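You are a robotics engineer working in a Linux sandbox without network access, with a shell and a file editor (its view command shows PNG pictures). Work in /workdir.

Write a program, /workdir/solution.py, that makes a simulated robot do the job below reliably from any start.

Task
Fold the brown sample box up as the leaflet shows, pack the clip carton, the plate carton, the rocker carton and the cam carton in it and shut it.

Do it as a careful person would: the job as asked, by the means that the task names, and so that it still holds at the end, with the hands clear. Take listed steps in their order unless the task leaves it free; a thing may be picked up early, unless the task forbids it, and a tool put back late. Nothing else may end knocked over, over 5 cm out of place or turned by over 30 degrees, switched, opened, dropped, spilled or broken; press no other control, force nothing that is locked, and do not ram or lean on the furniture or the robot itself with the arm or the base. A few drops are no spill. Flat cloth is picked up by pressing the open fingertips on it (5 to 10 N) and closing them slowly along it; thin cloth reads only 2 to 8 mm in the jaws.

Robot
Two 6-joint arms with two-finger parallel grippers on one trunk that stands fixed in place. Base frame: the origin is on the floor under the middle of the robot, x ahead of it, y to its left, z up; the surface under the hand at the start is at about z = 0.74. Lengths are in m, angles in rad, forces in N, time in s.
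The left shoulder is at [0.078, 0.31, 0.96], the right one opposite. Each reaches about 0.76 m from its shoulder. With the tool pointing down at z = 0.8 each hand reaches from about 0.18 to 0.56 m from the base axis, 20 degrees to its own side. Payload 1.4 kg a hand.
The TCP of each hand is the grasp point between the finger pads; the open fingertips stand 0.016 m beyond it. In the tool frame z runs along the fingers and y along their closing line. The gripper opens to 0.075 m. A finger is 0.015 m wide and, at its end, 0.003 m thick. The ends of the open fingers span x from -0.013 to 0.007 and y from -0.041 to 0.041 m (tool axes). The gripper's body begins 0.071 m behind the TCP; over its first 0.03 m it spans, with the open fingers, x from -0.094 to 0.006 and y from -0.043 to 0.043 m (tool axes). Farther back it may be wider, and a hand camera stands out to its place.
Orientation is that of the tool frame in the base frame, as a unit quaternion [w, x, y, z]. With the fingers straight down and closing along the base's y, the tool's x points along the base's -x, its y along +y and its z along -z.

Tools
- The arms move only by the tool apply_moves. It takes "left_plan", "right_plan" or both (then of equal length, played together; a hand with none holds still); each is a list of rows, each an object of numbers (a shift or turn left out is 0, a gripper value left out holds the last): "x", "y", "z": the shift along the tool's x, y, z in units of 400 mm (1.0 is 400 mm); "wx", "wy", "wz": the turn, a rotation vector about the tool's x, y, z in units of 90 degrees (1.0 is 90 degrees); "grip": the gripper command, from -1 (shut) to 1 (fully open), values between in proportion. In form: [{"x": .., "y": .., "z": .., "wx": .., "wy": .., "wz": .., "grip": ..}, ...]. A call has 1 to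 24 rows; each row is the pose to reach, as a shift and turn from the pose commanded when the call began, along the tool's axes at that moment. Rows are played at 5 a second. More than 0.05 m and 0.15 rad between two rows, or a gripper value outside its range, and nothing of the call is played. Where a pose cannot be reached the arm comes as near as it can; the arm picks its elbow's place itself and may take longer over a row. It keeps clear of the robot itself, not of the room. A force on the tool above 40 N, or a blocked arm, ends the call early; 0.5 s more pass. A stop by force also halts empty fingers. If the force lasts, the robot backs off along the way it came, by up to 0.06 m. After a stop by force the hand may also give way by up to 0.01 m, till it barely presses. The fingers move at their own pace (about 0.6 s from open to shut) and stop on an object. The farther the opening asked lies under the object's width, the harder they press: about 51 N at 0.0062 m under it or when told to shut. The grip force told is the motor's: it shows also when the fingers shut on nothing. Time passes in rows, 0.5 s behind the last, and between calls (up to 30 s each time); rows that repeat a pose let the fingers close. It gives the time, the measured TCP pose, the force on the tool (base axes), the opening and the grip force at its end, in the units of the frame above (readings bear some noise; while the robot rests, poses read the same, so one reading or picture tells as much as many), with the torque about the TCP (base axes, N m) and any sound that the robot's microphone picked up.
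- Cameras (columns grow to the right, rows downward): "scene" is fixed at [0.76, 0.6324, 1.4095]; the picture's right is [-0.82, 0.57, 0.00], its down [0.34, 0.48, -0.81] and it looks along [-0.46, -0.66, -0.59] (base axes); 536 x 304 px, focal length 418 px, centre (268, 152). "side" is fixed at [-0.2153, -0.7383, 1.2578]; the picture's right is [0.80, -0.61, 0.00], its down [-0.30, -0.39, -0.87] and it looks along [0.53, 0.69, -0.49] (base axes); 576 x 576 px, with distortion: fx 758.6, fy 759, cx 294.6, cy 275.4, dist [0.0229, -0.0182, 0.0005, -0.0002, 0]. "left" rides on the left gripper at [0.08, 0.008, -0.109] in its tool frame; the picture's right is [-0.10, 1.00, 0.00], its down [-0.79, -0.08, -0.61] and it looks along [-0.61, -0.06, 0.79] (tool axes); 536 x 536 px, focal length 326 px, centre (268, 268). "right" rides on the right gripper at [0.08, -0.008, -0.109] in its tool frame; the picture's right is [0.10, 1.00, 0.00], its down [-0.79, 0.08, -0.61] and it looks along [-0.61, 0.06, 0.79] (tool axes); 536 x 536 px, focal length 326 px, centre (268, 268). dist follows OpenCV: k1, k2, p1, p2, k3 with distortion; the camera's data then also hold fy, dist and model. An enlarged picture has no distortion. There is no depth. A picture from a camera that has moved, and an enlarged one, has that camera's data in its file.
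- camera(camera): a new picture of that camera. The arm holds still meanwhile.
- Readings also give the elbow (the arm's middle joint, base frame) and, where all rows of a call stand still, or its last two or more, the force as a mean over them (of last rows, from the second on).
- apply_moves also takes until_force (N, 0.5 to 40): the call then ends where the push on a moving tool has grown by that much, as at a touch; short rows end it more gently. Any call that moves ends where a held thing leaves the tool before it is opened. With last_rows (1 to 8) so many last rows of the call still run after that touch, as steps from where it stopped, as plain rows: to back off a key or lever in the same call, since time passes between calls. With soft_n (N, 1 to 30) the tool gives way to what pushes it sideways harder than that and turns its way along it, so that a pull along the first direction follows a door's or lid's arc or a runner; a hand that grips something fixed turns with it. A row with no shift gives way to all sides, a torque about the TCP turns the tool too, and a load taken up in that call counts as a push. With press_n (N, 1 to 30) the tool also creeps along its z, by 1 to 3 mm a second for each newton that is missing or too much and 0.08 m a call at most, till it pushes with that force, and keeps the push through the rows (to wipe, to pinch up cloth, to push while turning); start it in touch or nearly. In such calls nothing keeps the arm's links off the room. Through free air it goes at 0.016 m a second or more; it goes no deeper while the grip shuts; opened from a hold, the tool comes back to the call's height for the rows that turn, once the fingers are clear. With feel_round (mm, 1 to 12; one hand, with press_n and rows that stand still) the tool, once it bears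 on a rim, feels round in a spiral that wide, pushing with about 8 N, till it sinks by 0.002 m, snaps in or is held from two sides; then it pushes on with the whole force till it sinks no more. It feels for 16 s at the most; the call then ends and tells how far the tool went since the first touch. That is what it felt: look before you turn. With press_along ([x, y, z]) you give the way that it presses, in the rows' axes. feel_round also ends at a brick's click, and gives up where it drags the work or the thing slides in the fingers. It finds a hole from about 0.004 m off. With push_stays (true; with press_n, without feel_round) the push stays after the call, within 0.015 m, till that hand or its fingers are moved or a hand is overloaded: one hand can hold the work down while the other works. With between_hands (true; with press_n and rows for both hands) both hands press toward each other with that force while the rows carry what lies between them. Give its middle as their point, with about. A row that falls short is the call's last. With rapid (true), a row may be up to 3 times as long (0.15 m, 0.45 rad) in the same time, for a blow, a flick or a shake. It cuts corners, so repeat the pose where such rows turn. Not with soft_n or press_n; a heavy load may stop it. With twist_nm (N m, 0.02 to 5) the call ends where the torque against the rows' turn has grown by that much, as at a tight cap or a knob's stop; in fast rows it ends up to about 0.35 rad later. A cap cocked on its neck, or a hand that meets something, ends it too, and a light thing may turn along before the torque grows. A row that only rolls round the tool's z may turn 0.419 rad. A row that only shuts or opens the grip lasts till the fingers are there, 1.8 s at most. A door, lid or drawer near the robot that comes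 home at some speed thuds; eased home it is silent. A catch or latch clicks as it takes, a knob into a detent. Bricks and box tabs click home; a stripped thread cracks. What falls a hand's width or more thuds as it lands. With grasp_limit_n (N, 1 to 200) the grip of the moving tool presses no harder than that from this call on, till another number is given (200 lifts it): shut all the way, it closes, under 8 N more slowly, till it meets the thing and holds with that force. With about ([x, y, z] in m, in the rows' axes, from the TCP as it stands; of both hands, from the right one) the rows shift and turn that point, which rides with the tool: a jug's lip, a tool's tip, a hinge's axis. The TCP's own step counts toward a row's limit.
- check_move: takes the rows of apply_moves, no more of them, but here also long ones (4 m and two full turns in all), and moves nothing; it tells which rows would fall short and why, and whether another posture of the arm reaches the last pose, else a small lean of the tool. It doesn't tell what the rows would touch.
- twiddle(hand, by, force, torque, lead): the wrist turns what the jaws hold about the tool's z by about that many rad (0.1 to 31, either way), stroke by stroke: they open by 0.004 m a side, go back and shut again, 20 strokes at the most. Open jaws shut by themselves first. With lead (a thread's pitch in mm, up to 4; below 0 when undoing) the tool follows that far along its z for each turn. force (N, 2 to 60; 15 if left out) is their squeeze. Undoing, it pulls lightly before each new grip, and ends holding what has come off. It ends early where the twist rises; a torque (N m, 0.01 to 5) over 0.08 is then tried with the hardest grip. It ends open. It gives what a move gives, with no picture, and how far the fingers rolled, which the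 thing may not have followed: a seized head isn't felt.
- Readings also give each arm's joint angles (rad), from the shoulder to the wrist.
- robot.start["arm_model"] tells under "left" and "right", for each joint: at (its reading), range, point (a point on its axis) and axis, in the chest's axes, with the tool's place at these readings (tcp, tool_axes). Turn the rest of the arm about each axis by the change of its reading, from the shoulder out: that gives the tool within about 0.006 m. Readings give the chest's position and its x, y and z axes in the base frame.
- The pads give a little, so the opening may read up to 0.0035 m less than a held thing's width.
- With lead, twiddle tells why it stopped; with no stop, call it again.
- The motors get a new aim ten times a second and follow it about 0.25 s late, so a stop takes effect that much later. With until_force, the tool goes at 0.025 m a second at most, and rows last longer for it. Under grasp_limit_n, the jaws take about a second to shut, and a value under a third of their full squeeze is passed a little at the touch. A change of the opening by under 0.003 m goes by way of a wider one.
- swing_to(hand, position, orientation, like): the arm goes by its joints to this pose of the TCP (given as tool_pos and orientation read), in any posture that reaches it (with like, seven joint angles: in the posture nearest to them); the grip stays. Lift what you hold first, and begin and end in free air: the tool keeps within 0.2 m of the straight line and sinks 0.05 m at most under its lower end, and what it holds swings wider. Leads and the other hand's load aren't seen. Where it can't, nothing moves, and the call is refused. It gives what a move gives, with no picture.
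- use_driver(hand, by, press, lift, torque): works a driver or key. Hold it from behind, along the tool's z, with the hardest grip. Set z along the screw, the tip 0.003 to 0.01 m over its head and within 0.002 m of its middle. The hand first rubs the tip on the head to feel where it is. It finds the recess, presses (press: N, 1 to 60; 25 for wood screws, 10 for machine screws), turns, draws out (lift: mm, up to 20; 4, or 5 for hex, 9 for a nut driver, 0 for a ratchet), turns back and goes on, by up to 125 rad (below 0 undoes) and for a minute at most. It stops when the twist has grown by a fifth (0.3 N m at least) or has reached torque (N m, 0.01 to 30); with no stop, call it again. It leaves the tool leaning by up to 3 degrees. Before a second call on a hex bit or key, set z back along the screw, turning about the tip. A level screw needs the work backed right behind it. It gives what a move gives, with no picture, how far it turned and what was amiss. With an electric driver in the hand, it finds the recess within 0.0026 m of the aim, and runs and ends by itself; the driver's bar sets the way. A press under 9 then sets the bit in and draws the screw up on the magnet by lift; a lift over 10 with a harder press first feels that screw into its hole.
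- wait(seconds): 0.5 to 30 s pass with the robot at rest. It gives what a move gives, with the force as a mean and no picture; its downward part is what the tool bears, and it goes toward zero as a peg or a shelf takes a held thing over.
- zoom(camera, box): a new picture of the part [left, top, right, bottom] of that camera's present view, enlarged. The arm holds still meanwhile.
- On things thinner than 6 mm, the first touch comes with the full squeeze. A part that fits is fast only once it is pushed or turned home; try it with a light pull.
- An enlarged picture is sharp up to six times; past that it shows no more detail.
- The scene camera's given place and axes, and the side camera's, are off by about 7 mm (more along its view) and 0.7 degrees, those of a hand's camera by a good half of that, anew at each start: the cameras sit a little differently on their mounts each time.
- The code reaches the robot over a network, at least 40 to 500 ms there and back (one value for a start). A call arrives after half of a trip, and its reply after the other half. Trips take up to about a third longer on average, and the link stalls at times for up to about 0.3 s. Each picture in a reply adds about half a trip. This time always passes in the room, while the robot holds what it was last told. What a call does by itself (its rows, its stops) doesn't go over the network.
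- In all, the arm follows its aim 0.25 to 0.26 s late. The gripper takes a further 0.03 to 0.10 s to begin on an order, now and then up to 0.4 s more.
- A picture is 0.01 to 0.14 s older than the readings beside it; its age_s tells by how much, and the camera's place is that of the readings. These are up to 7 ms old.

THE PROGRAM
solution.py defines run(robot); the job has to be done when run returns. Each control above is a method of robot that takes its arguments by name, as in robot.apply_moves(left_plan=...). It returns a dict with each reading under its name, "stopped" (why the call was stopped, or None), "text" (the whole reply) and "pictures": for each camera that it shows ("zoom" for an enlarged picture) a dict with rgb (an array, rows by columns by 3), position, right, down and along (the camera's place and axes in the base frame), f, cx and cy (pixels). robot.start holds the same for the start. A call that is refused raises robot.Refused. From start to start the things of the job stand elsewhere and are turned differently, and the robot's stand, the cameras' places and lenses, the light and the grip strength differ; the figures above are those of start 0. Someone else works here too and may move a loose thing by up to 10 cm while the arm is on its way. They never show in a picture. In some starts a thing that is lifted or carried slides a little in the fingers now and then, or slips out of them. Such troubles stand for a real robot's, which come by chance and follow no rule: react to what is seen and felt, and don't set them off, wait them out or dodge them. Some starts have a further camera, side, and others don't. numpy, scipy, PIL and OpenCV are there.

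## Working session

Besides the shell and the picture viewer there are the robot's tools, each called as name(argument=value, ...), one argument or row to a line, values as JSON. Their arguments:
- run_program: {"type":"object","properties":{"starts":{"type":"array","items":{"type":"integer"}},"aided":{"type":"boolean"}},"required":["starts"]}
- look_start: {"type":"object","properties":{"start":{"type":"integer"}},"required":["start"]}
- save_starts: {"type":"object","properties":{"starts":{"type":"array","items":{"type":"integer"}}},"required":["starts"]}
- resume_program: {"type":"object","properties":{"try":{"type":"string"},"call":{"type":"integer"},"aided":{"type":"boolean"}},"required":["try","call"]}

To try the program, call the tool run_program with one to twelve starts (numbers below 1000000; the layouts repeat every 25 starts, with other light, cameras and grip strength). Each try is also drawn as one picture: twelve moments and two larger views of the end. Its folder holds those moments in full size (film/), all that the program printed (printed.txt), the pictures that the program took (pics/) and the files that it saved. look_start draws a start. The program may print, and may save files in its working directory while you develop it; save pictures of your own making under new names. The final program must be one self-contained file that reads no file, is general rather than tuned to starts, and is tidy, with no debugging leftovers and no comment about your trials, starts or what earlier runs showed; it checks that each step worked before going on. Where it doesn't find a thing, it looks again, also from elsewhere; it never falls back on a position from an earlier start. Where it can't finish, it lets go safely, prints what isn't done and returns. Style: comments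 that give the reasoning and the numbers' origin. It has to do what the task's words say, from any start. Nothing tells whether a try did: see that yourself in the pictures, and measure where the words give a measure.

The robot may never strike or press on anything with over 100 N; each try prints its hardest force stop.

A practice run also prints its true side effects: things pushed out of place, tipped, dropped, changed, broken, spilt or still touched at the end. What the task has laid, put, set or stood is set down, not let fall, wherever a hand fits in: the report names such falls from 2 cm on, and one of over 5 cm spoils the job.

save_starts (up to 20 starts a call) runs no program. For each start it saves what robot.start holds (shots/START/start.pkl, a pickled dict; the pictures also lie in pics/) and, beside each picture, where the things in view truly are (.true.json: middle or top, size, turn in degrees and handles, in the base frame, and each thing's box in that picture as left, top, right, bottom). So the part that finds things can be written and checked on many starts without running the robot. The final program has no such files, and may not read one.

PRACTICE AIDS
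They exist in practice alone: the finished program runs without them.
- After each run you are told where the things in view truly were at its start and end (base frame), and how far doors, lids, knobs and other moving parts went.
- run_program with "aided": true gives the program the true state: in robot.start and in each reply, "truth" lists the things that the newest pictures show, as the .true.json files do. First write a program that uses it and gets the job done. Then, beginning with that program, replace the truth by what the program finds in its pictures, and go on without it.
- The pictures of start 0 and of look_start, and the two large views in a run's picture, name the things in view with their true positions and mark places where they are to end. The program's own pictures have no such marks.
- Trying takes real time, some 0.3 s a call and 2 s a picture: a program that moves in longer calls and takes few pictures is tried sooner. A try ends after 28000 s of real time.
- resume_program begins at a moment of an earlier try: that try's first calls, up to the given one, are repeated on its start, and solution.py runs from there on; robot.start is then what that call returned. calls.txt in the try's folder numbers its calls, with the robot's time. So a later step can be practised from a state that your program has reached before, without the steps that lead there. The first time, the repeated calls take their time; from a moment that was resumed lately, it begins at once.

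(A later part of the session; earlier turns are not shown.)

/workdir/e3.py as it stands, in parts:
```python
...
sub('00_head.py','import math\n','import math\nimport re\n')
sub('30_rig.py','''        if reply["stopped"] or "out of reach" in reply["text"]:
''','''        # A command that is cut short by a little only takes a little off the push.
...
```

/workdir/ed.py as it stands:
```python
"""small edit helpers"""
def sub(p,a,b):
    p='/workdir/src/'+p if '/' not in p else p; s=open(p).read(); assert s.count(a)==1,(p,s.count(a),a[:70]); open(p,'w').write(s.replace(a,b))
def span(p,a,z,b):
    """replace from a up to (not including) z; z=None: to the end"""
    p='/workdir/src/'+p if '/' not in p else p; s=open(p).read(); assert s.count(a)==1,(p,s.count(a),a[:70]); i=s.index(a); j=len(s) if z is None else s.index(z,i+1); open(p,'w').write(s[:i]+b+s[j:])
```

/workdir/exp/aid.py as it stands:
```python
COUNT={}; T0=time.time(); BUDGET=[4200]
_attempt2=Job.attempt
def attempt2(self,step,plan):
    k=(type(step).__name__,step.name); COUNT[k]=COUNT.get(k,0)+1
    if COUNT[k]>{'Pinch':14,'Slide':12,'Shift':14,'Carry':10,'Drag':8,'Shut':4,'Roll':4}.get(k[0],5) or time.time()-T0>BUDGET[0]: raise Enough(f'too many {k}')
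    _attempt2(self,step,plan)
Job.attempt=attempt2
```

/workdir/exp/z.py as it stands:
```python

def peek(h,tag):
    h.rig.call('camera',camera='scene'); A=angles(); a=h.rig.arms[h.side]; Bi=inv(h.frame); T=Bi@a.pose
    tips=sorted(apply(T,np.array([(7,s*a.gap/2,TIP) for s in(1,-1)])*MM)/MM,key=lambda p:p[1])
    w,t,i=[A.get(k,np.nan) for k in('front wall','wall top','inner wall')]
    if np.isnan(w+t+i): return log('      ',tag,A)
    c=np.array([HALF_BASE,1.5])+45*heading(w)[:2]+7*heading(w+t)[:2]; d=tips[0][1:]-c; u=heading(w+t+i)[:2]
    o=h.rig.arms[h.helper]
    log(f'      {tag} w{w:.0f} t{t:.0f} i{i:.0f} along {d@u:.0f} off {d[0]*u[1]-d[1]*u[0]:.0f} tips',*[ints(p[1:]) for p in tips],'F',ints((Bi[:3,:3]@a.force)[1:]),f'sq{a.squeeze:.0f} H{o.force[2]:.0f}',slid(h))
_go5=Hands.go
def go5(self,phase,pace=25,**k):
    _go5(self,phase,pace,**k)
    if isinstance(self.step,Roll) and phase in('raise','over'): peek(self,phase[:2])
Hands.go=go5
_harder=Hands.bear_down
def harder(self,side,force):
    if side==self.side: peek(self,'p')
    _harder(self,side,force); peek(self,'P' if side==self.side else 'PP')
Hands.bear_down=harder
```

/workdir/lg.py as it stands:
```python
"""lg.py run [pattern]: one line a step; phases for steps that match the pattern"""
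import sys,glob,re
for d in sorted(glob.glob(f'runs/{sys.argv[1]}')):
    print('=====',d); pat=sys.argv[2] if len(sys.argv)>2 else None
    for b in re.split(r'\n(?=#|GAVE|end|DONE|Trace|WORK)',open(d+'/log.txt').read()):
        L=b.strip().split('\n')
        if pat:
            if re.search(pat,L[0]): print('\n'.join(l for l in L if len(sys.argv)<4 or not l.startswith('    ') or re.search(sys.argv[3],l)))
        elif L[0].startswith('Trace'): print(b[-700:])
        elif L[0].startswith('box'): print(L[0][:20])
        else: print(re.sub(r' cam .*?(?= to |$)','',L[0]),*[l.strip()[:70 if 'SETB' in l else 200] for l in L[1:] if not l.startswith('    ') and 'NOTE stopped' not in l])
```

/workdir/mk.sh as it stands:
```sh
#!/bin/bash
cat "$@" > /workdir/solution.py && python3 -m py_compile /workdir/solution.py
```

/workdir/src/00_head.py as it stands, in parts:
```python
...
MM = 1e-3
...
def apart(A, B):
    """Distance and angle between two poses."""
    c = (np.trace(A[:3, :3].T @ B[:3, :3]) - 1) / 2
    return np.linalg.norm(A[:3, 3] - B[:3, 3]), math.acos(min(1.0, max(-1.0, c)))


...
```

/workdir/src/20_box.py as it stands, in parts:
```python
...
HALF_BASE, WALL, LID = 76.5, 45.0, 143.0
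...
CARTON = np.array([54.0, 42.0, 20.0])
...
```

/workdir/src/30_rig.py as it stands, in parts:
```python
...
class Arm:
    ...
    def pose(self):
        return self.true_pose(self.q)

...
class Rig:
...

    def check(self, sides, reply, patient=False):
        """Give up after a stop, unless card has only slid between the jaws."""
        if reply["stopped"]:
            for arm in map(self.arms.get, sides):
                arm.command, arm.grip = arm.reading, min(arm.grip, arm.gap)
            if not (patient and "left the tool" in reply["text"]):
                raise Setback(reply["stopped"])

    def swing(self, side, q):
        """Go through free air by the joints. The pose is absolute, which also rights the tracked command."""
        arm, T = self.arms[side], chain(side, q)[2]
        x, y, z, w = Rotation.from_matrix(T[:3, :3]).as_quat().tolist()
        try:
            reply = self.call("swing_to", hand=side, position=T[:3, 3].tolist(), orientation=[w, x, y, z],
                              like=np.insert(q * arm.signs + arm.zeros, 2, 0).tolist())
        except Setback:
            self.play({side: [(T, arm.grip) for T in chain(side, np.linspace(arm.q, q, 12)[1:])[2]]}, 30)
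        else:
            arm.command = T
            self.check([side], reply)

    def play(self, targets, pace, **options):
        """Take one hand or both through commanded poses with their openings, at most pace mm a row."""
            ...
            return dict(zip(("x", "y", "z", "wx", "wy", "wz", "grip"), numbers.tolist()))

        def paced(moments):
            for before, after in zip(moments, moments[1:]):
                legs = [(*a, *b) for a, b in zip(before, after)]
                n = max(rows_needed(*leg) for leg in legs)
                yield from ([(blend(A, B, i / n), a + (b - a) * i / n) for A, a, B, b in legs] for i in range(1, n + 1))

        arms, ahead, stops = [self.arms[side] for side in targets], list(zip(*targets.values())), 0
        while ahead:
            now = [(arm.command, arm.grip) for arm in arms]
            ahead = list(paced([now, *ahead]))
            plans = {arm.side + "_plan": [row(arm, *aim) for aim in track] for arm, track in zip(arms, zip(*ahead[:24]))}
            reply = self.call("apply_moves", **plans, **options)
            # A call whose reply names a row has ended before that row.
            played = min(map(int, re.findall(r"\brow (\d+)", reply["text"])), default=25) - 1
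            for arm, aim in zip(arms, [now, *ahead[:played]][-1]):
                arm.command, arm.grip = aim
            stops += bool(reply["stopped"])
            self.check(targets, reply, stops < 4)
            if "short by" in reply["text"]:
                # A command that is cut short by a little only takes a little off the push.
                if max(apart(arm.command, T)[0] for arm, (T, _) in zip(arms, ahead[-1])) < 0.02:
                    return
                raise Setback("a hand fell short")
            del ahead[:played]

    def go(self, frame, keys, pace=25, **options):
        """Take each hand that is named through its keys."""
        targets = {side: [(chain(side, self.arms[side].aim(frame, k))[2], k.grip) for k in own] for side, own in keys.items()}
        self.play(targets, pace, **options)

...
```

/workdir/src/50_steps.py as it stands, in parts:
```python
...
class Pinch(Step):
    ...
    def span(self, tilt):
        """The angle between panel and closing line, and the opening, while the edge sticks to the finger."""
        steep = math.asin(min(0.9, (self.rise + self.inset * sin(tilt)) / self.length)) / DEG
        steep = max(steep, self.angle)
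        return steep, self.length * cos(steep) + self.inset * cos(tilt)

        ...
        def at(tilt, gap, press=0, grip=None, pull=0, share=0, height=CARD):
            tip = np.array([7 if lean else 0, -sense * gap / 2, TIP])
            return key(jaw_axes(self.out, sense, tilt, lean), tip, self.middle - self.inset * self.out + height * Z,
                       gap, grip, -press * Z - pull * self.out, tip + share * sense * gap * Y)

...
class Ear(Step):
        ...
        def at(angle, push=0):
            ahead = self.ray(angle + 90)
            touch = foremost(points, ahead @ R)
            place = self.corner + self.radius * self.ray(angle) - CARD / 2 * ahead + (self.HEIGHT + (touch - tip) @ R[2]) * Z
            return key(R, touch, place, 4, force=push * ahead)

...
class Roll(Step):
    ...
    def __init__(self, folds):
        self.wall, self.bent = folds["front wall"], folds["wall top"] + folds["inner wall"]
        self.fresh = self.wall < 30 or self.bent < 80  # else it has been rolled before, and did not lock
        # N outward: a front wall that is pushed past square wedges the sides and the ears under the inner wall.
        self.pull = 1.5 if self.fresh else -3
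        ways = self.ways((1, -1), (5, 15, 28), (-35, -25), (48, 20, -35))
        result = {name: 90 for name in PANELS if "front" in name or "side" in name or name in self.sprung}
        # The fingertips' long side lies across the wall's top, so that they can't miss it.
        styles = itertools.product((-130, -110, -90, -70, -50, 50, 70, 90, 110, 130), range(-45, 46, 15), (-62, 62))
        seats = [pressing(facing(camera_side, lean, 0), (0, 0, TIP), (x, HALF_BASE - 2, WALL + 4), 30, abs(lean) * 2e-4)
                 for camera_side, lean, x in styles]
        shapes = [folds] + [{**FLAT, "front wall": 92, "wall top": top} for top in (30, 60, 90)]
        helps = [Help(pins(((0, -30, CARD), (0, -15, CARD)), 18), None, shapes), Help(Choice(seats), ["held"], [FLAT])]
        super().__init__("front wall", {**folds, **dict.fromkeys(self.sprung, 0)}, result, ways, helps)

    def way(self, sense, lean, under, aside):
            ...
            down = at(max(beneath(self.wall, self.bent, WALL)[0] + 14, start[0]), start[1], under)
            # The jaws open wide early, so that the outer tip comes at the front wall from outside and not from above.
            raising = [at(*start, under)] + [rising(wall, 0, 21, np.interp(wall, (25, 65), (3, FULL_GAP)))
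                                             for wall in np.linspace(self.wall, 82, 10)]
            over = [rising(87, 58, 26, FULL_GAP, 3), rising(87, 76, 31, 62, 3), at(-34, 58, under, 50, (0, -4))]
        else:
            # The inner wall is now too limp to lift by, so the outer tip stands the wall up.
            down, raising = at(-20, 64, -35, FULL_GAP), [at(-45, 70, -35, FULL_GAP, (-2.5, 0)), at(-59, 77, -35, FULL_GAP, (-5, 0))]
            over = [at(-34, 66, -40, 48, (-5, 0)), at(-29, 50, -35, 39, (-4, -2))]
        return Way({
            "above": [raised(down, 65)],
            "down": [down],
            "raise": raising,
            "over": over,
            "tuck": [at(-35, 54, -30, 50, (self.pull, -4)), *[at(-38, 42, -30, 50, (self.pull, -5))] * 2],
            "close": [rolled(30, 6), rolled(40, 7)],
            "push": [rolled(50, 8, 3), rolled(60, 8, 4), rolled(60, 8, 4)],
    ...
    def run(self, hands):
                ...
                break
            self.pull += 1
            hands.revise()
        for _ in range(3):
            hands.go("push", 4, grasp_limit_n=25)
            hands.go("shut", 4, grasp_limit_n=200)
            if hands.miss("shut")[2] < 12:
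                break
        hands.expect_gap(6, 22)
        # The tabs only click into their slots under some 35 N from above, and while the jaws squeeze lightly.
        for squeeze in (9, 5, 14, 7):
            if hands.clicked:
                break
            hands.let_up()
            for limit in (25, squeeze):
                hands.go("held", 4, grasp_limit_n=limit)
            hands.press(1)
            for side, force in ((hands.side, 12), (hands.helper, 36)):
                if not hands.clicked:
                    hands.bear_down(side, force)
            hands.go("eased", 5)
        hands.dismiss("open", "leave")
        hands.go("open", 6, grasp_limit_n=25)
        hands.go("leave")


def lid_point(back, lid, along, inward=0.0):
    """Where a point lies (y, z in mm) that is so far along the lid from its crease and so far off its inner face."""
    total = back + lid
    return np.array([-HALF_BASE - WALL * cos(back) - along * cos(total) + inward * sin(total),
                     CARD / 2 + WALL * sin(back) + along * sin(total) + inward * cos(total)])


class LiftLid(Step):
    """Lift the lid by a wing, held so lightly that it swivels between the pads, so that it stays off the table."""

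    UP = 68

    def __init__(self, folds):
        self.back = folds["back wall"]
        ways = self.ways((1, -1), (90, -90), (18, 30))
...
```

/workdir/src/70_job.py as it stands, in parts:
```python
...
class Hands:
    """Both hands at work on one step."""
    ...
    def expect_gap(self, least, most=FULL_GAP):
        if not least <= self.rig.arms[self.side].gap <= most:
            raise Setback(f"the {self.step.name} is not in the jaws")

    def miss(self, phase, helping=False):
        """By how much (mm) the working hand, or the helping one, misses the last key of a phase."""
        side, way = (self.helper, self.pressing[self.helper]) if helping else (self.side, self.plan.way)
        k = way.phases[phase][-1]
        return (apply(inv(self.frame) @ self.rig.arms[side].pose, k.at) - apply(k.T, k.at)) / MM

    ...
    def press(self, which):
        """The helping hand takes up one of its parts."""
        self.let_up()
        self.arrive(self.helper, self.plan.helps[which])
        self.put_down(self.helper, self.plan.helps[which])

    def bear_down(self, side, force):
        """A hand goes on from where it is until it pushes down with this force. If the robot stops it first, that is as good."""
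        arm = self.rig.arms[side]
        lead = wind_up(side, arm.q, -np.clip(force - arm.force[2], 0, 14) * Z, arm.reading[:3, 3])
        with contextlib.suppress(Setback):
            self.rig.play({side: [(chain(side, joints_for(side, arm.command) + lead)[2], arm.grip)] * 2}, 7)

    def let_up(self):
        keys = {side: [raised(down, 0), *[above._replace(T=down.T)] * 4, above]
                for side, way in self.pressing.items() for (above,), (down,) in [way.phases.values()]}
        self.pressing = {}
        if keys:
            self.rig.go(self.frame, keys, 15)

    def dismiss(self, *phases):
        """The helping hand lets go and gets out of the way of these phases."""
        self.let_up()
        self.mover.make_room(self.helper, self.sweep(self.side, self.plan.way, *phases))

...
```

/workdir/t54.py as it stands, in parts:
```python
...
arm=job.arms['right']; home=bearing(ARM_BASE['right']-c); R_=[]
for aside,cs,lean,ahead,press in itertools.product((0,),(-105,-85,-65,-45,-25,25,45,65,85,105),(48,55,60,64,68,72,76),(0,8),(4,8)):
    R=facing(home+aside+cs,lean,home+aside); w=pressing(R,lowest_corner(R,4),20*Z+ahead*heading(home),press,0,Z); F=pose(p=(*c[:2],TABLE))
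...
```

```bash
cd /workdir && python3 lg.py 077_start256 Roll | cut -c1-190 | head -18; for s in 254 258 264 271; do python3 lg.py 077_start$s | cut -c1-170 | sed -n '/LiftLid/,$p'; done; awk '/^class Carry/,/^class Drag/' src/50_steps.py
```

```text
===== runs/077_start256
#495 Roll front wall l8 cam -167 lean 37>142 x-49 | cam -136 lean 18>-60 x3 cam 110 lean 0>-180 x62 
    down: err 3,-3,2 gap 5/3 sq 0 F 0,1,2 
    raise: err 1,-9,10 gap 75/75 sq 0 F -2,4,0 
      ra w25 t31 i4 along 24 off -73 tips 69,83 136,49 F 4,0 sq0 H18 
    over: err -10,24,-26 gap 51/50 sq 0 F 0,1,1 
      ov w29 t33 i5 along -18 off -50 tips 66,33 114,16 F 1,1 sq0 H17 
  SETBACK over the fingers did not get to their place (over)
    look 2: [0.0, 0.0] [0.6 0.5 0.1] [(20, (0.9)), (22, (5.2)), (8, (5.3))]
  => 403,-182,0 {front wall: 20, wall top: 22, inner wall: 8, Rfront ear: 78} TRUE {wall top: 27}
#521 Roll front wall l13 cam -163 lean 44>133 x-49 | cam -140 lean 32>-90 x3 cam 110 lean 0>-180 x62 
    down: err 0,0,5 gap 2/3 sq 0 F -1,1,2 
    raise: err 1,-4,9 gap 75/75 sq 0 F -1,3,1 
      ra w68 t46 i9 along 38 off -2 tips 69,80 129,36 F 3,1 sq0 H18 
    over: err -1,1,1 gap 51/50 sq 2 F 0,0,5 
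      ov w86 t57 i13 along 32 off -4 tips 43,60 85,30 F 0,5 sq2 H17 
    tuck: err 0,1,4 gap 50/50 sq 1 F 0,-1,5 {Rfront ear: 106, Rside: 84, Rback ear: 92, front wall: 91, wall top: 67, inner wall: 16, Lfront ear: 106, Lside: 84, Lback ear: 92} 
    close: err 0,2,2 gap 38/37 sq 2 F 0,0,5 {Rfront ear: 99, Rside: 92, wall top: 90, inner wall: 21, Lfront ear: 100, Lside: 92} 
#789 LiftLid back wall r14 => 402,-61,-20 {back wall: 22}
#812 Carry to 421,-103,-20 => 428,-102,-21 {}
#838 Carry plate r17 to 363,-80,-20 => 359,-85,-18 {} TRUE {Rback ear: 86}
#865 Drag rocker r25 to 525,-170,-6 => 533,-162,-16 {} TRUE {Rback ear: 86}
#879 Carry rocker r25 to 381,-30,-19 => 379,-29,-19 {} TRUE {Rback ear: 86}
#904 Drag clip r8 to 540,85,0 => 532,84,171 {} TRUE {Rback ear: 86}
#917 Carry clip l36 to 442,-49,-19 SETBACK lift the clip is not in the jaws => 532,88,-14 {} TRUE {Rback ear: 86}
#948 Carry clip l37 to 441,-50,-19 => 443,-44,-18 {} TRUE {Rback ear: 86}
#987 Shut lid r13 => 404,-63,-18 {back wall: 90, lid: 95, lid flap: 90, Lback ear: 90, Llid wing: 90, Rside: 91, Rback ear: 90}
end 1674s real 2252s calls 1043
#763 LiftLid back wall r25 => 330,-196,20 {back wall: 21, lid flap: 62}
#785 Carry rocker r40 to 371,-216,20 => 376,-216,21 {}
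#811 Carry plate l34 to 353,-161,20 => 356,-163,18 {}
#836 Carry to 345,-35,0 => 347,-33,-1 {}
#851 Carry to 313,-236,18 => 316,-239,17 {Rback ear: 91}
#878 Shift box r47 to 400,-180,20 => 398,-179,20 {}
#910 Carry clip r22 to 360,-167,20 => 362,-179,21 {}
#949 Carry clip r51 to 359,-167,21 SETBACK down the fingers did not get to their place (down) => 363,-183,22 {}
#983 Shut lid r22 => 396,-184,20 {back wall: 88, lid: 94, lid flap: 90, Lback ear: 90, Rside: 92}
end 1961s real 2438s calls 1045
#792 LiftLid back wall r10 => 366,-3,0 {back wall: 22}
#814 Carry rocker r10 to 398,-36,0 => 403,-39,2 {Lback ear: 91}
#841 Carry to 335,-37,0 SETBACK lift the cam is not in the jaws => 495,153,3 {}
#869 Carry to 399,21,0 => 395,21,0 {}
#896 Carry plate l41 to 335,-37,0 => 334,-26,-1 {}
#925 Carry clip l10 to 420,145,0 REPLAN => 678,118,47 {}
#928 Carry clip l10 to 331,24,0 SETBACK grip the fingers did not get to their place (lower) => 709,127,-40 {}
#969 Drag clip l20 to 510,160,-40 REPLAN => 696,123,-41 {}
#973 Drag clip l24 to 510,160,-41 => 509,169,142 {}
#987 Carry clip l25 to 329,27,0 => 323,28,2 {}
#1033 Carry rocker r51 to 392,-29,0 => 392,-33,0 {Lback ear: 86}
#1077 Shut lid r12 => 360,8,-2 {front wall: 91, back wall: 89, lid: 90, lid flap: 90, Lback ear: 90, Rside: 92, Rback ear: 90}
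end 1817s real 2412s calls 1141
#830 LiftLid back wall r22 => 335,-209,18 {back wall: 22, lid flap: 63, Llid wing: 89, Rlid wing: 90}
#852 Carry to 358,-175,18 => 364,-167,15 {}
#877 Carry clip r13 to 378,-228,16 => 373,-230,17 {}
#902 Drag rocker l23 to 510,160,28 => 558,112,-152 {}
#915 Carry rocker l10 to 480,-155,0 => 478,-156,179 {}
#932 Carry rocker r24 to 317,-244,16 => 316,-246,15 {}
#957 Shift box r46 to 380,-120,30 => 382,-119,30 {}
#983 Carry plate l16 to 342,-113,30 => 340,-113,30 {}
#1021 Shut lid r29 => 376,-115,27 {back wall: 88, lid: 92, lid flap: 90, Lback ear: 90, Rback ear: 90}
end 1833s real 2459s calls 1083
class Carry(Step):
    """Take a carton from one pose to another, both in the box frame."""

    def __init__(self, folds, name, source, target):
        self.source, self.target = source, target
        super().__init__(name, folds, {}, self.ways((0, 90, 180, 270), (0, 180), (-45, -15, 0, 15, 30, 45)))

    def way(self, turn, flip, lean):
        width = CARTON[0 if turn % 180 else 1]

        def at(carton, yaw, gap, grip=None, press=0):
            return key(carton[:3, :3] @ facing(yaw, lean), (0, 0, TIP - 6), apply(carton, 11 * MM * Z) / MM, gap, grip, -press * Z)

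        take, put = at(self.source, turn, width, 0), at(self.target, turn + flip, width, 0)
        wide, loose = at(self.source, turn, width + (12 if lies_inside(self.source) else 20)), at(self.target, turn + flip, width + 7)
        return Way({
            "above": [raised(wide, 70)],
            "down": [wide],
            "grip": [take] * 3,
            "lift": [raised(take, 75)],
            "over": [raised(put, 75)],
            "near": [raised(put, 30)],
            "lower": [raised(put, 8), at(self.target, turn + flip, width, 0, 2)],
            "open": [loose],
            "leave": [raised(loose, 70)],
        }, abs(lean) * 2e-4 + (0.015 if turn % 180 else 0))

    def run(self, hands):
        self.source = hands.carton
        hands.revise()
        hands.go("above")
        hands.go("down", 15)
        hands.expect_at("down", 11)
        hands.go("grip", 6, grasp_limit_n=25)
        hands.go("lift", 15)
        hands.expect_gap(CARTON[1] - 5)
        try:
            hands.swing("over")
            self.set_down(hands)
        except Setback:
            if hands.rig.arms[hands.side].holds_carton:
                hands.frame = hands.mover.scene.box
                hands.swing("lift")
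                hands.go("grip", 8)
            raise
        hands.go("open")
        hands.go("leave", 15)

    def set_down(self, hands):
        hands.expect_gap(CARTON[1] - 5)
        if lies_inside(self.target):
            view, held = hands.eyes.picture(hands.side), inv(hands.plan.way.phases["grip"][0].T) @ self.source
            hands.frame = pose(p=-slip_of(view, self.name, held)) @ hands.eyes.box_from(view)
        try:
            hands.go("near", 12)
            hands.make_up_for("near")
            hands.go("lower", 8)
            hands.expect_at("lower", 12)
        except Setback:
            hands.go("over", 15)
            raise


class Drag(Step):
```

```bash
cd /workdir && awk '/^#917/,/=>/' runs/077_start254/log.txt | cut -c1-170; awk '/^#841/,/=>/' runs/077_start264/log.txt | cut -c1-170;  awk '/^#925/,/^#973/' runs/077_start264/log.txt | cut -c1-170; grep -B9 -A3 'SETBACK' runs/077_start271/log.txt | cut -c1-170; awk '/^#910/,/^#983/' runs/077_start258/log.txt | cut -c1-170; grep -h 'heard' runs/077_*/log.txt | sort | uniq -c
```

```text
#917 Carry clip l36 cam -170 lean 15>-170 x70 | to 442,-49,-19
    above: err 1,-3,2 gap 62/62 sq 0 F 9,-1,0 
    down: err 1,-3,5 gap 62/62 sq 0 F -3,0,1 
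    grip: err -1,-1,0 gap 41/42 sq 20 F 0,0,0 
  NOTE stopped in row 5 (Lhand): the held thing Lthe tool; the commanded pose is now the measured one
    lift: err -2,1,-3 gap 0/42 sq 42 F 5,-1,0 
  SETBACK lift the clip is not in the jaws
    look 2: [0.03, 0.0] [0.7 0.7 0.1] []
  => 532,88,-14 {} TRUE {Rback ear: 86}
#841 Carry cam l24 cam -177 lean 0>-180 x140 | to 335,-37,0
    above: err 0,0,-1 gap 62/62 sq 0 F -3,0,-1 
    down: err 1,0,6 gap 62/62 sq 0 F 0,-1,0 
    grip: err 0,0,2 gap 0/42 sq 21 F 2,0,0 
    lift: err -3,1,-4 gap 0/42 sq 21 F -7,0,-2 
  SETBACK lift the cam is not in the jaws
    look 2: [0.0, 0.02] [0.8 1  0.1] []
  => 495,153,3 {} 
#925 Carry clip l10 cam 145 lean 45>145 x327 | to 420,145,0
  REPLAN
  => 678,118,47 {} 
#928 Carry clip l10 cam 137 lean 45>137 x310 | to 331,24,0
    above: err -2,0,-4 gap 74/74 sq 0 F -7,2,0 
    down: err 2,0,4 gap 74/74 sq 0 F 0,-1,1 
    grip: err 0,0,0 gap 42/54 sq 21 F 0,0,1 
    lift: err -4,-1,-12 gap 42/54 sq 21 F -4,0,-2 
    near: err 0,0,2 gap 42/54 sq 21 F 1,0,1 
    lower: err 5,-11,15 gap 42/54 sq 20 F 1,0,8 
    over: err -2,2,-3 gap 42/54 sq 21 F -1,0,-3 
    grip: err -1,0,2 gap 42/54 sq 20 F 0,1,0 
  SETBACK grip the fingers did not get to their place (lower)
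  NOTE stopped in row 1 (Lhand): the force on the tool changed by as much as was asked; the commanded pose now lies on the rows line, as far along as the tool got
    look 2: [0.0, 0.06] [0.8 0.9 0.1] []
  => 709,127,-40 {} 
#969 Drag clip l20 cam 82 lean 41>153 x341 | to 510,160,-40
  REPLAN
  => 696,123,-41 {} 
#973 Drag clip l24 cam 90 lean 41>176 x328 | to 510,160,-41
#84 Carry clip l29 cam 129 lean 30>129 x89 | to 330,295,45
    above: err -1,2,-1 gap 62/62 sq 0 F -2,1,0 
    down: err 3,1,3 gap 62/62 sq 0 F 0,-1,2 
    grip: err 2,0,2 gap 41/42 sq 26 F 0,1,0 
    lift: err -1,2,-3 gap 41/42 sq 26 F 1,-2,-1 
  NOTE stopped in row 3 (Lhand): the held thing Lthe tool; the commanded pose is now the measured one
    near: err 2,-1,4 gap 0/42 sq 0 F -1,0,2 
    lower: err 3,-2,15 gap 0/42 sq 0 F -7,0,24 
    over: err -1,0,0 gap 0/42 sq 0 F 1,-1,-1 
  SETBACK over the fingers did not get to their place (lower)
    look 2: [0.0, 0.0] [0.4 0.4 0.1] []
  => 326,292,50 {} 
#109 Carry plate l19 cam 128 lean 30>128 x56 | to 420,280,45
#910 Carry clip r22 cam -119 lean 30>-119 x78 | to 360,-167,20
    above: err 0,-2,-4 gap 74/74 sq 0 F 3,2,0 
    down: err 2,1,7 gap 74/74 sq 0 F 5,4,-2 
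    grip: err 0,0,4 gap 53/54 sq 21 F 2,0,2 
    lift: err -1,-3,-8 gap 54/54 sq 0 F -1,-1,-1 
    near: err 1,3,2 gap 53/54 sq 21 F 1,0,0 
    lower: err 0,4,6 gap 53/54 sq 22 F -1,2,7 
    open: err 0,1,3 gap 61/61 sq 0 F 0,0,1 
    leave: err -2,0,-4 gap 61/61 sq 0 F 0,0,-1 
    look 2: [0.01, 0.0] [0.7 0.7 0.1] []
  => 362,-179,21 {} 
#949 Carry clip r51 cam -179 lean 0>-180 x-34 | to 359,-167,21
    above: err -1,-1,1 gap 54/54 sq 0 F -2,0,-1 
    down: err 2,0,15 gap 54/54 sq 0 F -3,0,8 
  SETBACK down the fingers did not get to their place (down)
    look 2: [0.01, 0.0] [0.7 0.7 0.1] []
  => 363,-183,22 {} 
#983 Shut lid r22 cam 169 lean 36>-149 x-20 | cam 155 lean 43>65 x80 cam 139 lean 42>60 x75 
     11   NOTE heard: click, click
```

```bash
cd /workdir && cat > e_tmp.py <<'E'
from ed import *
sub('30_rig.py','''    def check(self, sides, reply, patient=False):
        """Give up after a stop, unless card has only slid between the jaws."""
        if reply["stopped"]:
            for arm in map(self.arms.get, sides):
''','''    def check(self, reply, patient=False):
        """Give up after a stop, unless card has only slid between the jaws. Any stop takes the push off both hands."""
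        if reply["stopped"]:
            for arm in self.arms.values():
''')
sub('30_rig.py','self.check([side], reply)','self.check(reply)')
sub('30_rig.py','''            self.check(targets, reply, stops < 4)
''','''            self.check(reply, stops < 4)
            if reply["stopped"] and pushing:
                self.play(pushing, 6)
''')
sub('30_rig.py','''list(zip(*targets.values())), 0
''','''list(zip(*targets.values())), 0
        pushing = {side: [(arm.command, arm.grip)] for side, arm in self.arms.items()
                   if side not in targets and apart(arm.command, arm.reading)[0] > 0.02}
''')
span('50_steps.py','''        # The tabs only click into their slots''','''        hands.dismiss("open", "leave")
        hands.go("open", 6, grasp''','''        for aside in (0, -3, 3, 0):
            if not hands.clicked:
                self.seat(hands, aside)
''')
sub('50_steps.py','''        hands.go("open", 6, grasp_limit_n=25)
        hands.go("leave")
''','''        hands.go("open", 6, grasp_limit_n=25)
        hands.go("leave")

    def seat(self, hands, aside):
        """The tabs only click into their slots under some 35 N from above, and while the jaws squeeze lightly."""
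        hands.let_up()
        for squeeze in (25, 9):
            hands.go("held", 4, grasp_limit_n=squeeze)
        hands.expect_gap(6, 22)
        hands.frame = hands.frame @ pose(p=(hands.miss("held")[1] + aside) * MM * Y)  # the jaws tell where the wall is
        hands.press(1)
        for force in (12, 18):
            if not hands.clicked:
                hands.bear_down(hands.side, force)
        hands.go("eased", 5)
        if not hands.clicked:
            hands.bear_down(hands.helper, 36)
''')
sub('50_steps.py','''        hands.expect_gap(6, 22)
        for aside''','''        for aside''')
sub('50_steps.py','(x, HALF_BASE - 2, WALL + 4)','(x, HALF_BASE - 3, WALL + 4)')
sub('50_steps.py','''            over = [at(-34, 66, -40, 48, (-5, 0)), at(-29, 50, -35, 39, (-4, -2))]''',
'''            over = [at(-34, 66, -40, 48, (-5, 0))] * 6 + [at(-29, 50, -35, 39, (-4, -2))] * 2''')
sub('50_steps.py','''            hands.go("near", 12)
''','''            hands.go("near", 12)
            hands.expect_gap(CARTON[1] - 5)
''')
span('exp/z.py','_harder=Hands.bear_down',None,'''_harder=Hands.bear_down
def harder(self,side,force):
    if force!=18: peek(self,'p')
    _harder(self,side,force); peek(self,'P' if side==self.side else 'PP')
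Hands.bear_down=harder
''')
E
python3 e_tmp.py; cat src/00_head.py | head -60; awk '/^class Ear/,/^class Roll/' src/50_steps.py; awk '/^class LiftLid/,/^class Carry/' src/50_steps.py
```

```text
import contextlib
import functools
import itertools
import math
import re
from collections import namedtuple

import cv2
import numpy as np
from scipy import ndimage, optimize
from scipy.spatial.distance import cdist
from scipy.spatial.transform import Rotation

MM = 1e-3
DEG = math.pi / 180
X, Y, Z = np.eye(3)
SIDES = ("right", "left")
OTHER = {"left": "right", "right": "left"}
TABLE = 0.74


class Setback(Exception):
    """A step did not go as planned; it may be tried again after a new look."""


# ---------------------------------------------------------------- poses (4 x 4 matrices)

def sin(degrees):
    return math.sin(degrees * DEG)


def cos(degrees):
    return math.cos(degrees * DEG)


def unit(v):
    v = np.asarray(v, float)
    return v / np.maximum(np.linalg.norm(v, axis=-1, keepdims=True), 1e-12)


def heading(degrees):
    return np.array([cos(degrees), sin(degrees), 0.0])


def bearing(v):
    return math.atan2(v[1], v[0]) / DEG


def rot(vector):
    """Rotation matrix of a rotation vector."""
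    return cv2.Rodrigues(np.asarray(vector, float))[0]


def rotvec(R):
    return Rotation.from_matrix(R).as_rotvec()


def pose(R=np.eye(3), p=(0, 0, 0)):
    T = np.zeros(np.shape(R)[:-2] + (4, 4))
    T[..., :3, :3], T[..., :3, 3], T[..., 3, 3] = R, p, 1
class Ear(Step):
    """Sweep an ear round with the shut fingers. The other hand holds the side, which is limp and would only tip."""

    SIDE_LEAN = 6  # degrees outward, which keeps the ear's lower edge off the blank
    HEIGHT = 18  # of the fingertips

    def __init__(self, folds, name):
        panel = PANELS[name]
        self.along, self.across = panel.out, PANELS[panel.parent].out
        self.corner = (HALF_BASE + 3) * self.across + panel.crease * self.along
        self.radius, self.first = panel.edge - panel.crease - 18, min(folds[name], 80) - 22
        # A back ear has to rest quite square, or the back wall jams under it; for that it is laid flat on its side.
        # A front ear that rests beyond square would be in the inner wall's way.
        self.last = 172 if "back" in name else 150
        ways = self.ways(range(0, 360, 45), [(0, 0), *itertools.product((20, 35), range(0, 360, 45))])
        result = {name: 92 if "back" in name else 85, panel.parent: folds[panel.parent]}
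        super().__init__(name, folds, result, ways, [Help(holds(name), None, [folds], BEHIND_FINGERS)])

    def ray(self, angle):
        return self.along * cos(angle) - self.across * sin(angle)

    def way(self, camera_side, leaning):
        R = facing(camera_side, *leaning)
        tip, points = lowest_corner(R, 4), finger_points(R, 4, WALL + 3 - self.HEIGHT)

        def at(angle, push=0):
            ahead = self.ray(angle + 90)
            touch = foremost(points, ahead @ R)
            place = self.corner + self.radius * self.ray(angle) - CARD / 2 * ahead + (self.HEIGHT + (touch - tip) @ R[2]) * Z
            return key(R, touch, place, 4, force=push * ahead)

        sweep = [at(angle, 1.5) for angle in np.linspace(self.first + 22, self.last, 11)]
        # Fingers that pass close to the ear's crease catch on the side's end.
        clear = min(np.hypot(*(apply(k.T, points * MM) / MM - self.corner).T[:2]).min() for k in sweep[2:8])
        return Way({
            "above": [raised(at(self.first), 60)],
            "down": [at(self.first)],
            "sweep": sweep + [at(self.last, 2.5)] * 4,
            "leave": [at(140), at(115), raised(at(100), 60)],
        }, leaning[0] * 2e-4 + abs(heading(camera_side) @ self.across) * 0.003 + max(0, 22 - clear) * 1e-3)

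    def run(self, hands):
        hands.go("down", 15)
        hands.go("sweep", 6)
        hands.go("leave", 15)


class Roll(Step):
class LiftLid(Step):
    """Lift the lid by a wing, held so lightly that it swivels between the pads, so that it stays off the table."""

    UP = 68

    def __init__(self, folds):
        self.back = folds["back wall"]
        ways = self.ways((1, -1), (90, -90), (18, 30))
        helps = [Help(pins(((-30, 15, CARD), (30, 15, CARD)), 18), None, [{**folds, "back wall": up} for up in (0, 10, 20, 30, self.UP + 5)])]
        super().__init__("back wall", folds, {"back wall": 20}, ways, helps)

    def way(self, wing, camera_side, lean):
        def at(angle, gap, pull=0):
            R = facing(camera_side, lean * angle / self.UP, 90)
            return key(R, (0, 0, 8), (wing * 72.3, *lid_point(angle, 0, 95, 22)), gap, gap if gap > 3 else 0,
                       pull * (Z * cos(angle) + Y * sin(angle)))

        return Way({
            "above": [raised(at(self.back, 45), 60)],
            "down": [at(self.back, 45)],
            "grip": [at(self.back, 3)] * 3,
            "lift": [at(angle, 3, 2) for angle in np.linspace(self.back + 5, self.UP, 9)] + [at(self.UP, 3, 2)] * 10,
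            "lower": [at(angle, 3) for angle in np.linspace(self.UP - 8, 25, 4)],
            "open": [at(25, 45)],
            "leave": [raised(at(25, 45), 55)],
        }, lean * 2e-4)

    def run(self, hands):
        hands.go("down")
        hands.go("grip", 6, grasp_limit_n=10)
        hands.go("lift")
        hands.go("lower")
        hands.go("open", 10)
        hands.go("leave")


class Shut(Step):
    """Stand the back wall up and lay the lid over, its wings inside the sides and its flap inside the inner wall.

    The flap stands out too far to go in by itself. So while the rear fingertip takes the lid down, the front one
    pushes the flap back, and no farther than need be: only its spring against the inner wall keeps the lid shut.
    """

    sprung = {"back wall": 52, "lid": 54, "lid flap": 45}
    HALF_SHUT = {"back wall": 90, "lid": 54}

    def __init__(self, folds):
        self.back, self.lid, self.flap = folds["back wall"], folds["lid"], folds["lid flap"]
        self.along, self.push = 109, 3.0  # mm from the lid's crease to the rear fingertip, and N on the flap
        # From the flap's crease to the front fingertip, which slides up a flat flap; the rest goes in ahead of it.
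        self.reach = 22 + 0.6 * np.clip(56 - self.flap, 0, 15)
        # The light box would slide and tip, so the other hand holds it down: first by a side's top edge, with
        # the fingertips' long side across it so that they can't miss it, and then by an end of the front wall.
        styles = itertools.product((-25, 0, 25), (0, 180), (25, 34, 43, 55), (-HALF_BASE, HALF_BASE), (35, 50))
        rim = [pressing(facing(turn + flip, lean, turn + 90), lowest_corner(facing(flip, lean, 90), 4), (x, y, WALL + 1.5), 13, y * 1e-4)
               for turn, flip, lean, x, y in styles]
        ends = []
        for end, camera_side, lean, aside in itertools.product((-1, 1), range(0, 360, 15), (20, 32, 42, 54), (0, 30, 60, 90)):
            R = facing(camera_side, lean, 90 - end * aside)
            toward_flap = ((lowest_corner(R, 4) - finger_points(R, 4, 15)) @ R[0] * end).max()
            ends.append(pressing(R, lowest_corner(R, 4), (end * 67, HALF_BASE - 3, WALL + 3), 20, toward_flap * 1e-3 + abs(R[2, 0]) * 0.01))
        shapes = [{**folds, **self.HALF_SHUT}]
        helps = [Help(Choice(rim), ("above", "down", "raise", "wings"), shapes, BEHIND_FINGERS),
                 Help(Choice(ends), ("lower", "catch", "curl", "tuck", "enter"), shapes, BEHIND_FINGERS)]
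        result = {"lid": 90, "back wall": 90, "lid flap": 85}
        super().__init__("lid", {**folds, **result}, result, self.ways((1, -1), (5, 20, 30), (-40, -20)), helps)

    def way(self, sense, lean, under):
        def cage(back, lid, push, depth=25, off=2, gap=60):
            """The lid's end with its flap loosely between the jaws, its edge on the rear finger's pad."""
            total = back + lid
            R = jaw_axes(-Y, sense, np.clip(total - 105, under, 0), lean)
            return key(R, (0, sense * (gap / 2 - off), TIP - depth), (0, *lid_point(back, lid, LID)), gap,
                       force=push * (Y * sin(total) + Z * cos(total)))

        def on_top(lid, press, pull=0, tilt=0, gap=FULL_GAP, along=self.along):
            """The rear fingertip on the lid. Under a pull the back wall leans until the wings meet the ears."""
            leaning = 6 * (pull > 0)
            return key(jaw_axes(-Y, sense, tilt, lean), (7, sense * gap / 2, TIP), (0, *lid_point(90 - leaning, lid + leaning, along, -2)),
                       gap, force=-press * Z - pull * Y)

        def roof(lid, flap, press=1.8, pull=0, along=self.along):
            """The front fingertip on the flap, too."""
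            ahead = LID - along + self.reach * cos(flap) + 2 * sin(flap)
            inward = 2 + self.reach * sin(flap) - 2 * cos(flap)
            return on_top(lid, press, pull, math.atan2(inward, ahead) / DEG + lid - 90, math.hypot(ahead, inward), along)

        def behind(back, push, off=0):
            """The shut fingers on the lid, close to its crease."""
            return key(jaw_axes(-Y, sense, -45, lean), (7, 0, TIP), (0, *lid_point(back, self.lid, 12, -4 - off)), 4,
                       force=push * (Y * sin(back + 25) + Z * cos(back + 25)))

        # The wings only get past the back ears while the back wall is pushed quite upright.
        if self.lid < 25:
            above = raised(cage(self.back, self.lid, 0, -45, 15, FULL_GAP), 25)
            down = [cage(self.back, self.lid, 0, depth, 15, FULL_GAP) for depth in (-25, 25)]
            raising = [cage(angle, self.lid, 1.3) for angle in np.linspace(self.back, 90, 9)]
            raising += [cage(90, 10, 1.8), cage(90, 18, 1.8, gap=66), on_top(24, 1, -1.8, along=114)]
            wings = [on_top(lid, 2.4 * sin(lid), -0.8 - 1.4 * cos(lid)) for lid in (30, 38, 46, 54, 60)]
        else:
            # A lid that has sprung open again is bent already. Pushed at its end, it would come down too early.
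            above, down = raised(behind(self.back, 0, 35), 45), [behind(self.back, 0, 12)]
            raising = [behind(angle, push) for angle, push in np.linspace((self.back, 1), (90, 3.5), 6)]
            wings = [on_top(60, press, -0.9 * press, -40, gap, along) for press, gap, along in np.linspace((3.5, 4, 25), (2, FULL_GAP, 109), 6)]
        slid = self.along - 8  # the rear tip slides back as the flap gives
        return Way({
            "above": [above],
            "down": down,
            "raise": raising,
            "wings": wings,
            "lower": [on_top(66, 2, -0.5, -15)],
            "catch": [roof(66, flap) for flap in np.linspace(self.flap - 15, 72, 4)],
            "curl": [roof(66, 94, 2.5, self.push, slid)] * 3,
            "tuck": [roof(lid, 94, 3.3, self.push, slid) for lid in (70, 75, 80, 80, 80)],
            "enter": [roof(81, 86, 3.5, 0.5, slid), on_top(83, 3.5, 0.1, 5, 59, slid), on_top(84, 3.5, 0.1, -8, 68, slid)],
            # The front tip lands on the wall's top, which keeps the lid from being pushed in too deep.
            "home": [on_top(90, 5, 0, -2, 56, slid)] * 5,
            "leave": [on_top(90, 0, 0, -2, 56, slid), raised(on_top(90, 0, along=70), 90), raised(on_top(90, 0, along=30), 160)],
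        }, lean * 2e-4 + (under + 40) * 3e-4)

    def run(self, hands):
        hands.expect_at("down", 22, helping=True)
        hands.go("down", 15)
        hands.go("raise", 15)
        hands.go("wings", 6, grasp_limit_n=15)
        hands.expect_at("wings", 18)
        self.along += hands.miss("wings") @ (0, sin(60), cos(60))
        hands.revise()
        hands.go("lower", 6)
        hands.mover.scene.folds.update(self.HALF_SHUT)
        hands.press(1)
        hands.expect_at("down", 28, helping=True)
        hands.go("catch", 6)
        self.insist(hands, "curl", lambda ahead, high: ahead > 3)
        self.insist(hands, "tuck", lambda ahead, high: ahead > -4 and high > 5)
        hands.go("enter", 6)
        hands.dismiss("home", "leave")
        hands.go("home", 6)
        hands.go("leave")

    def insist(self, hands, phase, is_short):
        """Push ever harder on the flap for as long as the hand stops short."""
        for _ in range(5):
            hands.go(phase, 6)
            if not is_short(*hands.miss(phase)[1:]):
                break
            self.push += 1
            hands.revise()


# ---------------------------------------------------------------- moving things

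class Carry(Step):
```

```bash
cd /workdir && ./mk.sh src/*.py exp/dev.py exp/aid.py exp/x.py exp/z.py && python3 -m pyflakes --version 2>/dev/null; awk '{ if (length($0)>140) c++ } END {print c+0, "lines over 140"}' src/*.py
```

```text
2 lines over 140
```

run_program(
  starts=[263,267,269,270,272,285,275,276,277,280,284,298],
  aided=true,
)

```text
start 263: the program ran to its end; ended at 2029 s after 1234 calls; force stops 6, the hardest at 40 N; side effects: none; picture: runs/078_start263/film.png
truly, at the start (base frame, m): brown sample box middle [0.391, -0.2, 0.741], turned -177.0 degrees; clip carton middle [0.417, 0.218, 0.75], turned -76.0 degrees; brown sample box inside top [0.391, -0.201, 0.743], turned -177.0 degrees; plate carton middle [0.458, 0.067, 0.75], turned 16.0 degrees; rocker carton middle [0.572, 0.124, 0.75], turned -51.0 degrees; cam carton middle [0.33, 0.174, 0.75], turned -157.0 degrees; brown sample box right front ear middle [0.286, -0.104, 0.741], turned to -0.0 degrees (shut 90.0, open 0.0); brown sample box right side middle [0.292, -0.205, 0.741], turned to 0.0 degrees (shut 90.0, open 0.0); brown sample box front wall middle [0.385, -0.101, 0.741], turned to -0.0 degrees (shut 90.0, open 0.0); brown sample box wall top middle [0.384, -0.075, 0.741], turned to 0.0 degrees (shut 90.0, open 0.0); brown sample box inner wall middle [0.382, -0.049, 0.741], turned to 0.0 degrees (shut 90.0, open 0.0); brown sample box right back ear middle [0.298, -0.304, 0.741], turned to 0.0 degrees (shut 90.0, open 0.0); brown sample box left front ear middle [0.484, -0.092, 0.741], turned to -0.0 degrees (shut 90.0, open 0.0); brown sample box back wall middle [0.397, -0.299, 0.741], turned to -0.0 degrees (shut 90.0, open 0.0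); brown sample box left side middle [0.49, -0.194, 0.741], turned to 0.0 degrees (shut 90.0, open 0.0); brown sample box left back ear middle [0.495, -0.293, 0.741], turned to 0.0 degrees (shut 90.0, open 0.0)
truly, at the end (base frame, m): brown sample box middle [0.398, -0.177, 0.741], turned -161.0 degrees; clip carton middle [0.361, -0.164, 0.753], turned -161.0 degrees; brown sample box inside top [0.398, -0.179, 0.743], turned -161.0 degrees; plate carton middle [0.379, -0.214, 0.753], turned -161.0 degrees; rocker carton middle [0.412, -0.147, 0.753], turned -161.0 degrees; cam carton middle [0.433, -0.199, 0.753], turned -162.0 degrees; cap nut middle [0.365, 0.35, 0.748], turned -90.0 degrees; cap nut middle [0.365, 0.41, 0.748], turned -90.0 degrees; brown sample box right back ear middle [0.373, -0.263, 0.764], turned to 90.9 degrees (shut 90.0, open 0.0); dimmer knob middle [0.43, 0.35, 0.747], turned -90.0 degrees; lamp lens middle [0.43, 0.41, 0.746], turned -90.0 degrees; brown sample box back wall middle [0.423, -0.251, 0.764], turned to 87.4 degrees (shut 90.0, open 0.0); brown sample box right lid wing middle [0.331, -0.205, 0.768], turned to 90.6 degrees (shut 90.0, open 0.0); brown sample box right side middle [0.325, -0.202, 0.764], turned to 89.5 degrees (shut 90.0, open 0.0); brown sample box lid middle [0.4, -0.184, 0.785], turned to 93.7 degrees (shut 90.0, open 0.0); rocker middle [0.505, 0.359, 0.747], turned -94.0 degrees
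truly, parts that move: brown sample box right front ear turns from 90 (shut) to 0 (open) degrees: -0 at the start, -0.8 to 165.1 on the way, 89.6 at the end; brown sample box right side turns from 90 (shut) to 0 (open) degrees: 0 at the start, 0 to 135 on the way, 89.5 at the end; brown sample box front wall turns from 90 (shut) to 0 (open) degrees: -0 at the start, -0.1 to 90.6 on the way, 89.4 at the end; brown sample box wall top turns from 90 (shut) to 0 (open) degrees: 0 at the start, -0.2 to 90.1 on the way, 88 at the end; brown sample box inner wall turns from 90 (shut) to 0 (open) degrees: 0 at the start, -0.1 to 107.9 on the way, 91.1 at the end; brown sample box right back ear turns from 90 (shut) to 0 (open) degrees: 0 at the start, -0.8 to 172 on the way, 90.9 at the end; brown sample box left front ear turns from 90 (shut) to 0 (open) degrees: -0 at the start, -0.1 to 165.1 on the way, 89.6 at the end; brown sample box back wall turns from 90 (shut) to 0 (open) degrees: -0 at the start, -0.6 to 87.4 on the way, 87.4 at the end
Setback at the right side: stopped in row 6 (right hand): the force on the tool passed its limit at 40 N (the readings are from after the stop); the commanded pose is now the measured one
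Setback at the left side: stopped in row 6 (right hand): the force on the tool passed its limit at 40 N (the readings are from after the stop); the commanded pose is now the measured one
Setback at the front wall: stopped in row 4 (left hand): the force on the tool passed its limit at 40 N (the readings are from after the stop); the commanded pose is now the measured one
Setback at the front wall: the fingers did not get to their place (over)
Setback at the right lid wing: stopped in row 3 (right hand): the force on the tool passed its limit at 40 N (the readings are from after the stop); the commanded pose is now the measured one
Setback at the cam carton: the fingers did not get to their place (down)
Setback at the clip carton: the box has been moved
Setback at the rocker carton: the fingers did not get to their place (down)
The box is folded, packed and shut.

start 267: the program ran to its end; ended at 1588 s after 1018 calls; force stops 0; side effects: none; picture: runs/078_start267/film.png
truly, at the start (base frame, m): brown sample box middle [0.362, -0.13, 0.741], turned 109.0 degrees; clip carton middle [0.672, -0.092, 0.75], turned 47.0 degrees; brown sample box inside top [0.36, -0.131, 0.743], turned 109.0 degrees; plate carton middle [0.589, -0.076, 0.75], turned 131.0 degrees; rocker carton middle [0.701, 0.075, 0.75], turned -40.0 degrees; cam carton middle [0.6, 0.084, 0.75], turned 87.0 degrees; brown sample box right side middle [0.33, -0.036, 0.741], turned to -0.0 degrees (shut 90.0, open 0.0); brown sample box right front ear middle [0.427, -0.004, 0.741], turned to -0.0 degrees (shut 90.0, open 0.0); brown sample box back wall middle [0.268, -0.162, 0.741], turned to -0.0 degrees (shut 90.0, open 0.0); brown sample box right back ear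 middle [0.237, -0.068, 0.741], turned to 0.0 degrees (shut 90.0, open 0.0); brown sample box left back ear middle [0.3, -0.255, 0.741], turned to 0.0 degrees (shut 90.0, open 0.0); brown sample box left side middle [0.394, -0.224, 0.741], turned to -0.0 degrees (shut 90.0, open 0.0); brown sample box lid middle [0.179, -0.192, 0.741], turned to -0.0 degrees (shut 90.0, open 0.0); brown sample box left lid wing middle [0.205, -0.277, 0.741], turned to 0.0 degrees (shut 90.0, open 0.0); brown sample box right lid wing middle [0.148, -0.108, 0.741], turned to 0.0 degrees (shut 90.0, open 0.0); brown sample box front wall middle [0.456, -0.098, 0.741], turned to -0.0 degrees (shut 90.0, open 0.0)
truly, at the end (base frame, m): brown sample box middle [0.385, -0.057, 0.741], turned -169.0 degrees; clip carton middle [0.42, -0.083, 0.753], turned 12.0 degrees; brown sample box inside top [0.386, -0.059, 0.743], turned -169.0 degrees; plate carton middle [0.357, -0.096, 0.753], turned -169.0 degrees; rocker carton middle [0.413, -0.023, 0.753], turned 11.0 degrees; cam carton middle [0.349, -0.036, 0.753], turned 10.0 degrees; leaflet middle [0.476, -0.45, 0.873], turned -145.0 degrees; brown sample box right back ear middle [0.349, -0.139, 0.764], turned to 90.3 degrees (shut 90.0, open 0.0); brown sample box back wall middle [0.4, -0.134, 0.764], turned to 87.3 degrees (shut 90.0, open 0.0); brown sample box left back ear middle [0.45, -0.12, 0.764], turned to 89.5 degrees (shut 90.0, open 0.0); brown sample box right lid wing middle [0.316, -0.075, 0.769], turned to 91.0 degrees (shut 90.0, open 0.0); brown sample box right side middle [0.31, -0.072, 0.764], turned to 89.3 degrees (shut 90.0, open 0.0); brown sample box lid middle [0.387, -0.064, 0.786], turned to 93.0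 degrees (shut 90.0, open 0.0); brown sample box wall top middle [0.371, 0.015, 0.787], turned to 80.6 degrees (shut 90.0, open 0.0); brown sample box left lid wing middle [0.457, -0.048, 0.769], turned to 91.3 degrees (shut 90.0, open 0.0); brown sample box front wall middle [0.371, 0.018, 0.764], turned to 89.4 degrees (shut 90.0, open 0.0)
truly, parts that move: brown sample box right side turns from 90 (shut) to 0 (open) degrees: -0 at the start, -0 to 130.4 on the way, 89.3 at the end; brown sample box right front ear turns from 90 (shut) to 0 (open) degrees: -0 at the start, -0 to 163.4 on the way, 89.6 at the end; brown sample box back wall turns from 90 (shut) to 0 (open) degrees: -0 at the start, -0.8 to 87.3 on the way, 87.3 at the end; brown sample box right back ear turns from 90 (shut) to 0 (open) degrees: 0 at the start, 0 to 172 on the way, 90.3 at the end; brown sample box left back ear turns from 90 (shut) to 0 (open) degrees: 0 at the start, 0 to 172 on the way, 89.5 at the end; brown sample box left side turns from 90 (shut) to 0 (open) degrees: -0 at the start, -0 to 128.1 on the way, 89.9 at the end; brown sample box lid turns from 90 (shut) to 0 (open) degrees: -0 at the start, -1 to 93 on the way, 93 at the end; brown sample box left lid wing turns from 90 (shut) to 0 (open) degrees: 0 at the start, 0 to 124.1 on the way, 91.3 at the end
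The box is folded, packed and shut.

start 269: the program ran to its end; ended at 1775 s after 1110 calls; force stops 1, the hardest at 40 N; side effects: none; picture: runs/078_start269/film.png
truly, at the start (base frame, m): brown sample box middle [0.29, -0.101, 0.741], turned 121.0 degrees; clip carton middle [0.6, 0.234, 0.75], turned 161.0 degrees; brown sample box inside top [0.289, -0.102, 0.743], turned 121.0 degrees; plate carton middle [0.503, 0.085, 0.75], turned 7.0 degrees; rocker carton middle [0.567, 0.145, 0.75], turned 55.0 degrees; cam carton middle [0.437, 0.171, 0.75], turned 115.0 degrees; brown sample box front wall middle [0.376, -0.051, 0.741], turned to -0.0 degrees (shut 90.0, open 0.0); brown sample box wall top middle [0.398, -0.037, 0.741], turned to -0.0 degrees (shut 90.0, open 0.0); brown sample box left side middle [0.341, -0.186, 0.741], turned to 0.0 degrees (shut 90.0, open 0.0); brown sample box right side middle [0.24, -0.016, 0.741], turned to 0.0 degrees (shut 90.0, open 0.0); brown sample box left front ear middle [0.428, -0.135, 0.741], turned to -0.0 degrees (shut 90.0, open 0.0); brown sample box inner wall middle [0.42, -0.024, 0.741], turned to 0.0 degrees (shut 90.0, open 0.0); brown sample box right front ear middle [0.328, 0.036, 0.741], turned to -0.0 degrees (shut 90.0, open 0.0); brown sample box back wall middle [0.205, -0.152, 0.741], turned to -0.0 degrees (shut 90.0, open 0.0); brown sample box left back ear middle [0.256, -0.236, 0.741], turned to 0.0 degrees (shut 90.0, open 0.0); brown sample box right back ear middle [0.155, -0.066, 0.741], turned to 0.0 degrees (shut 90.0, open 0.0)
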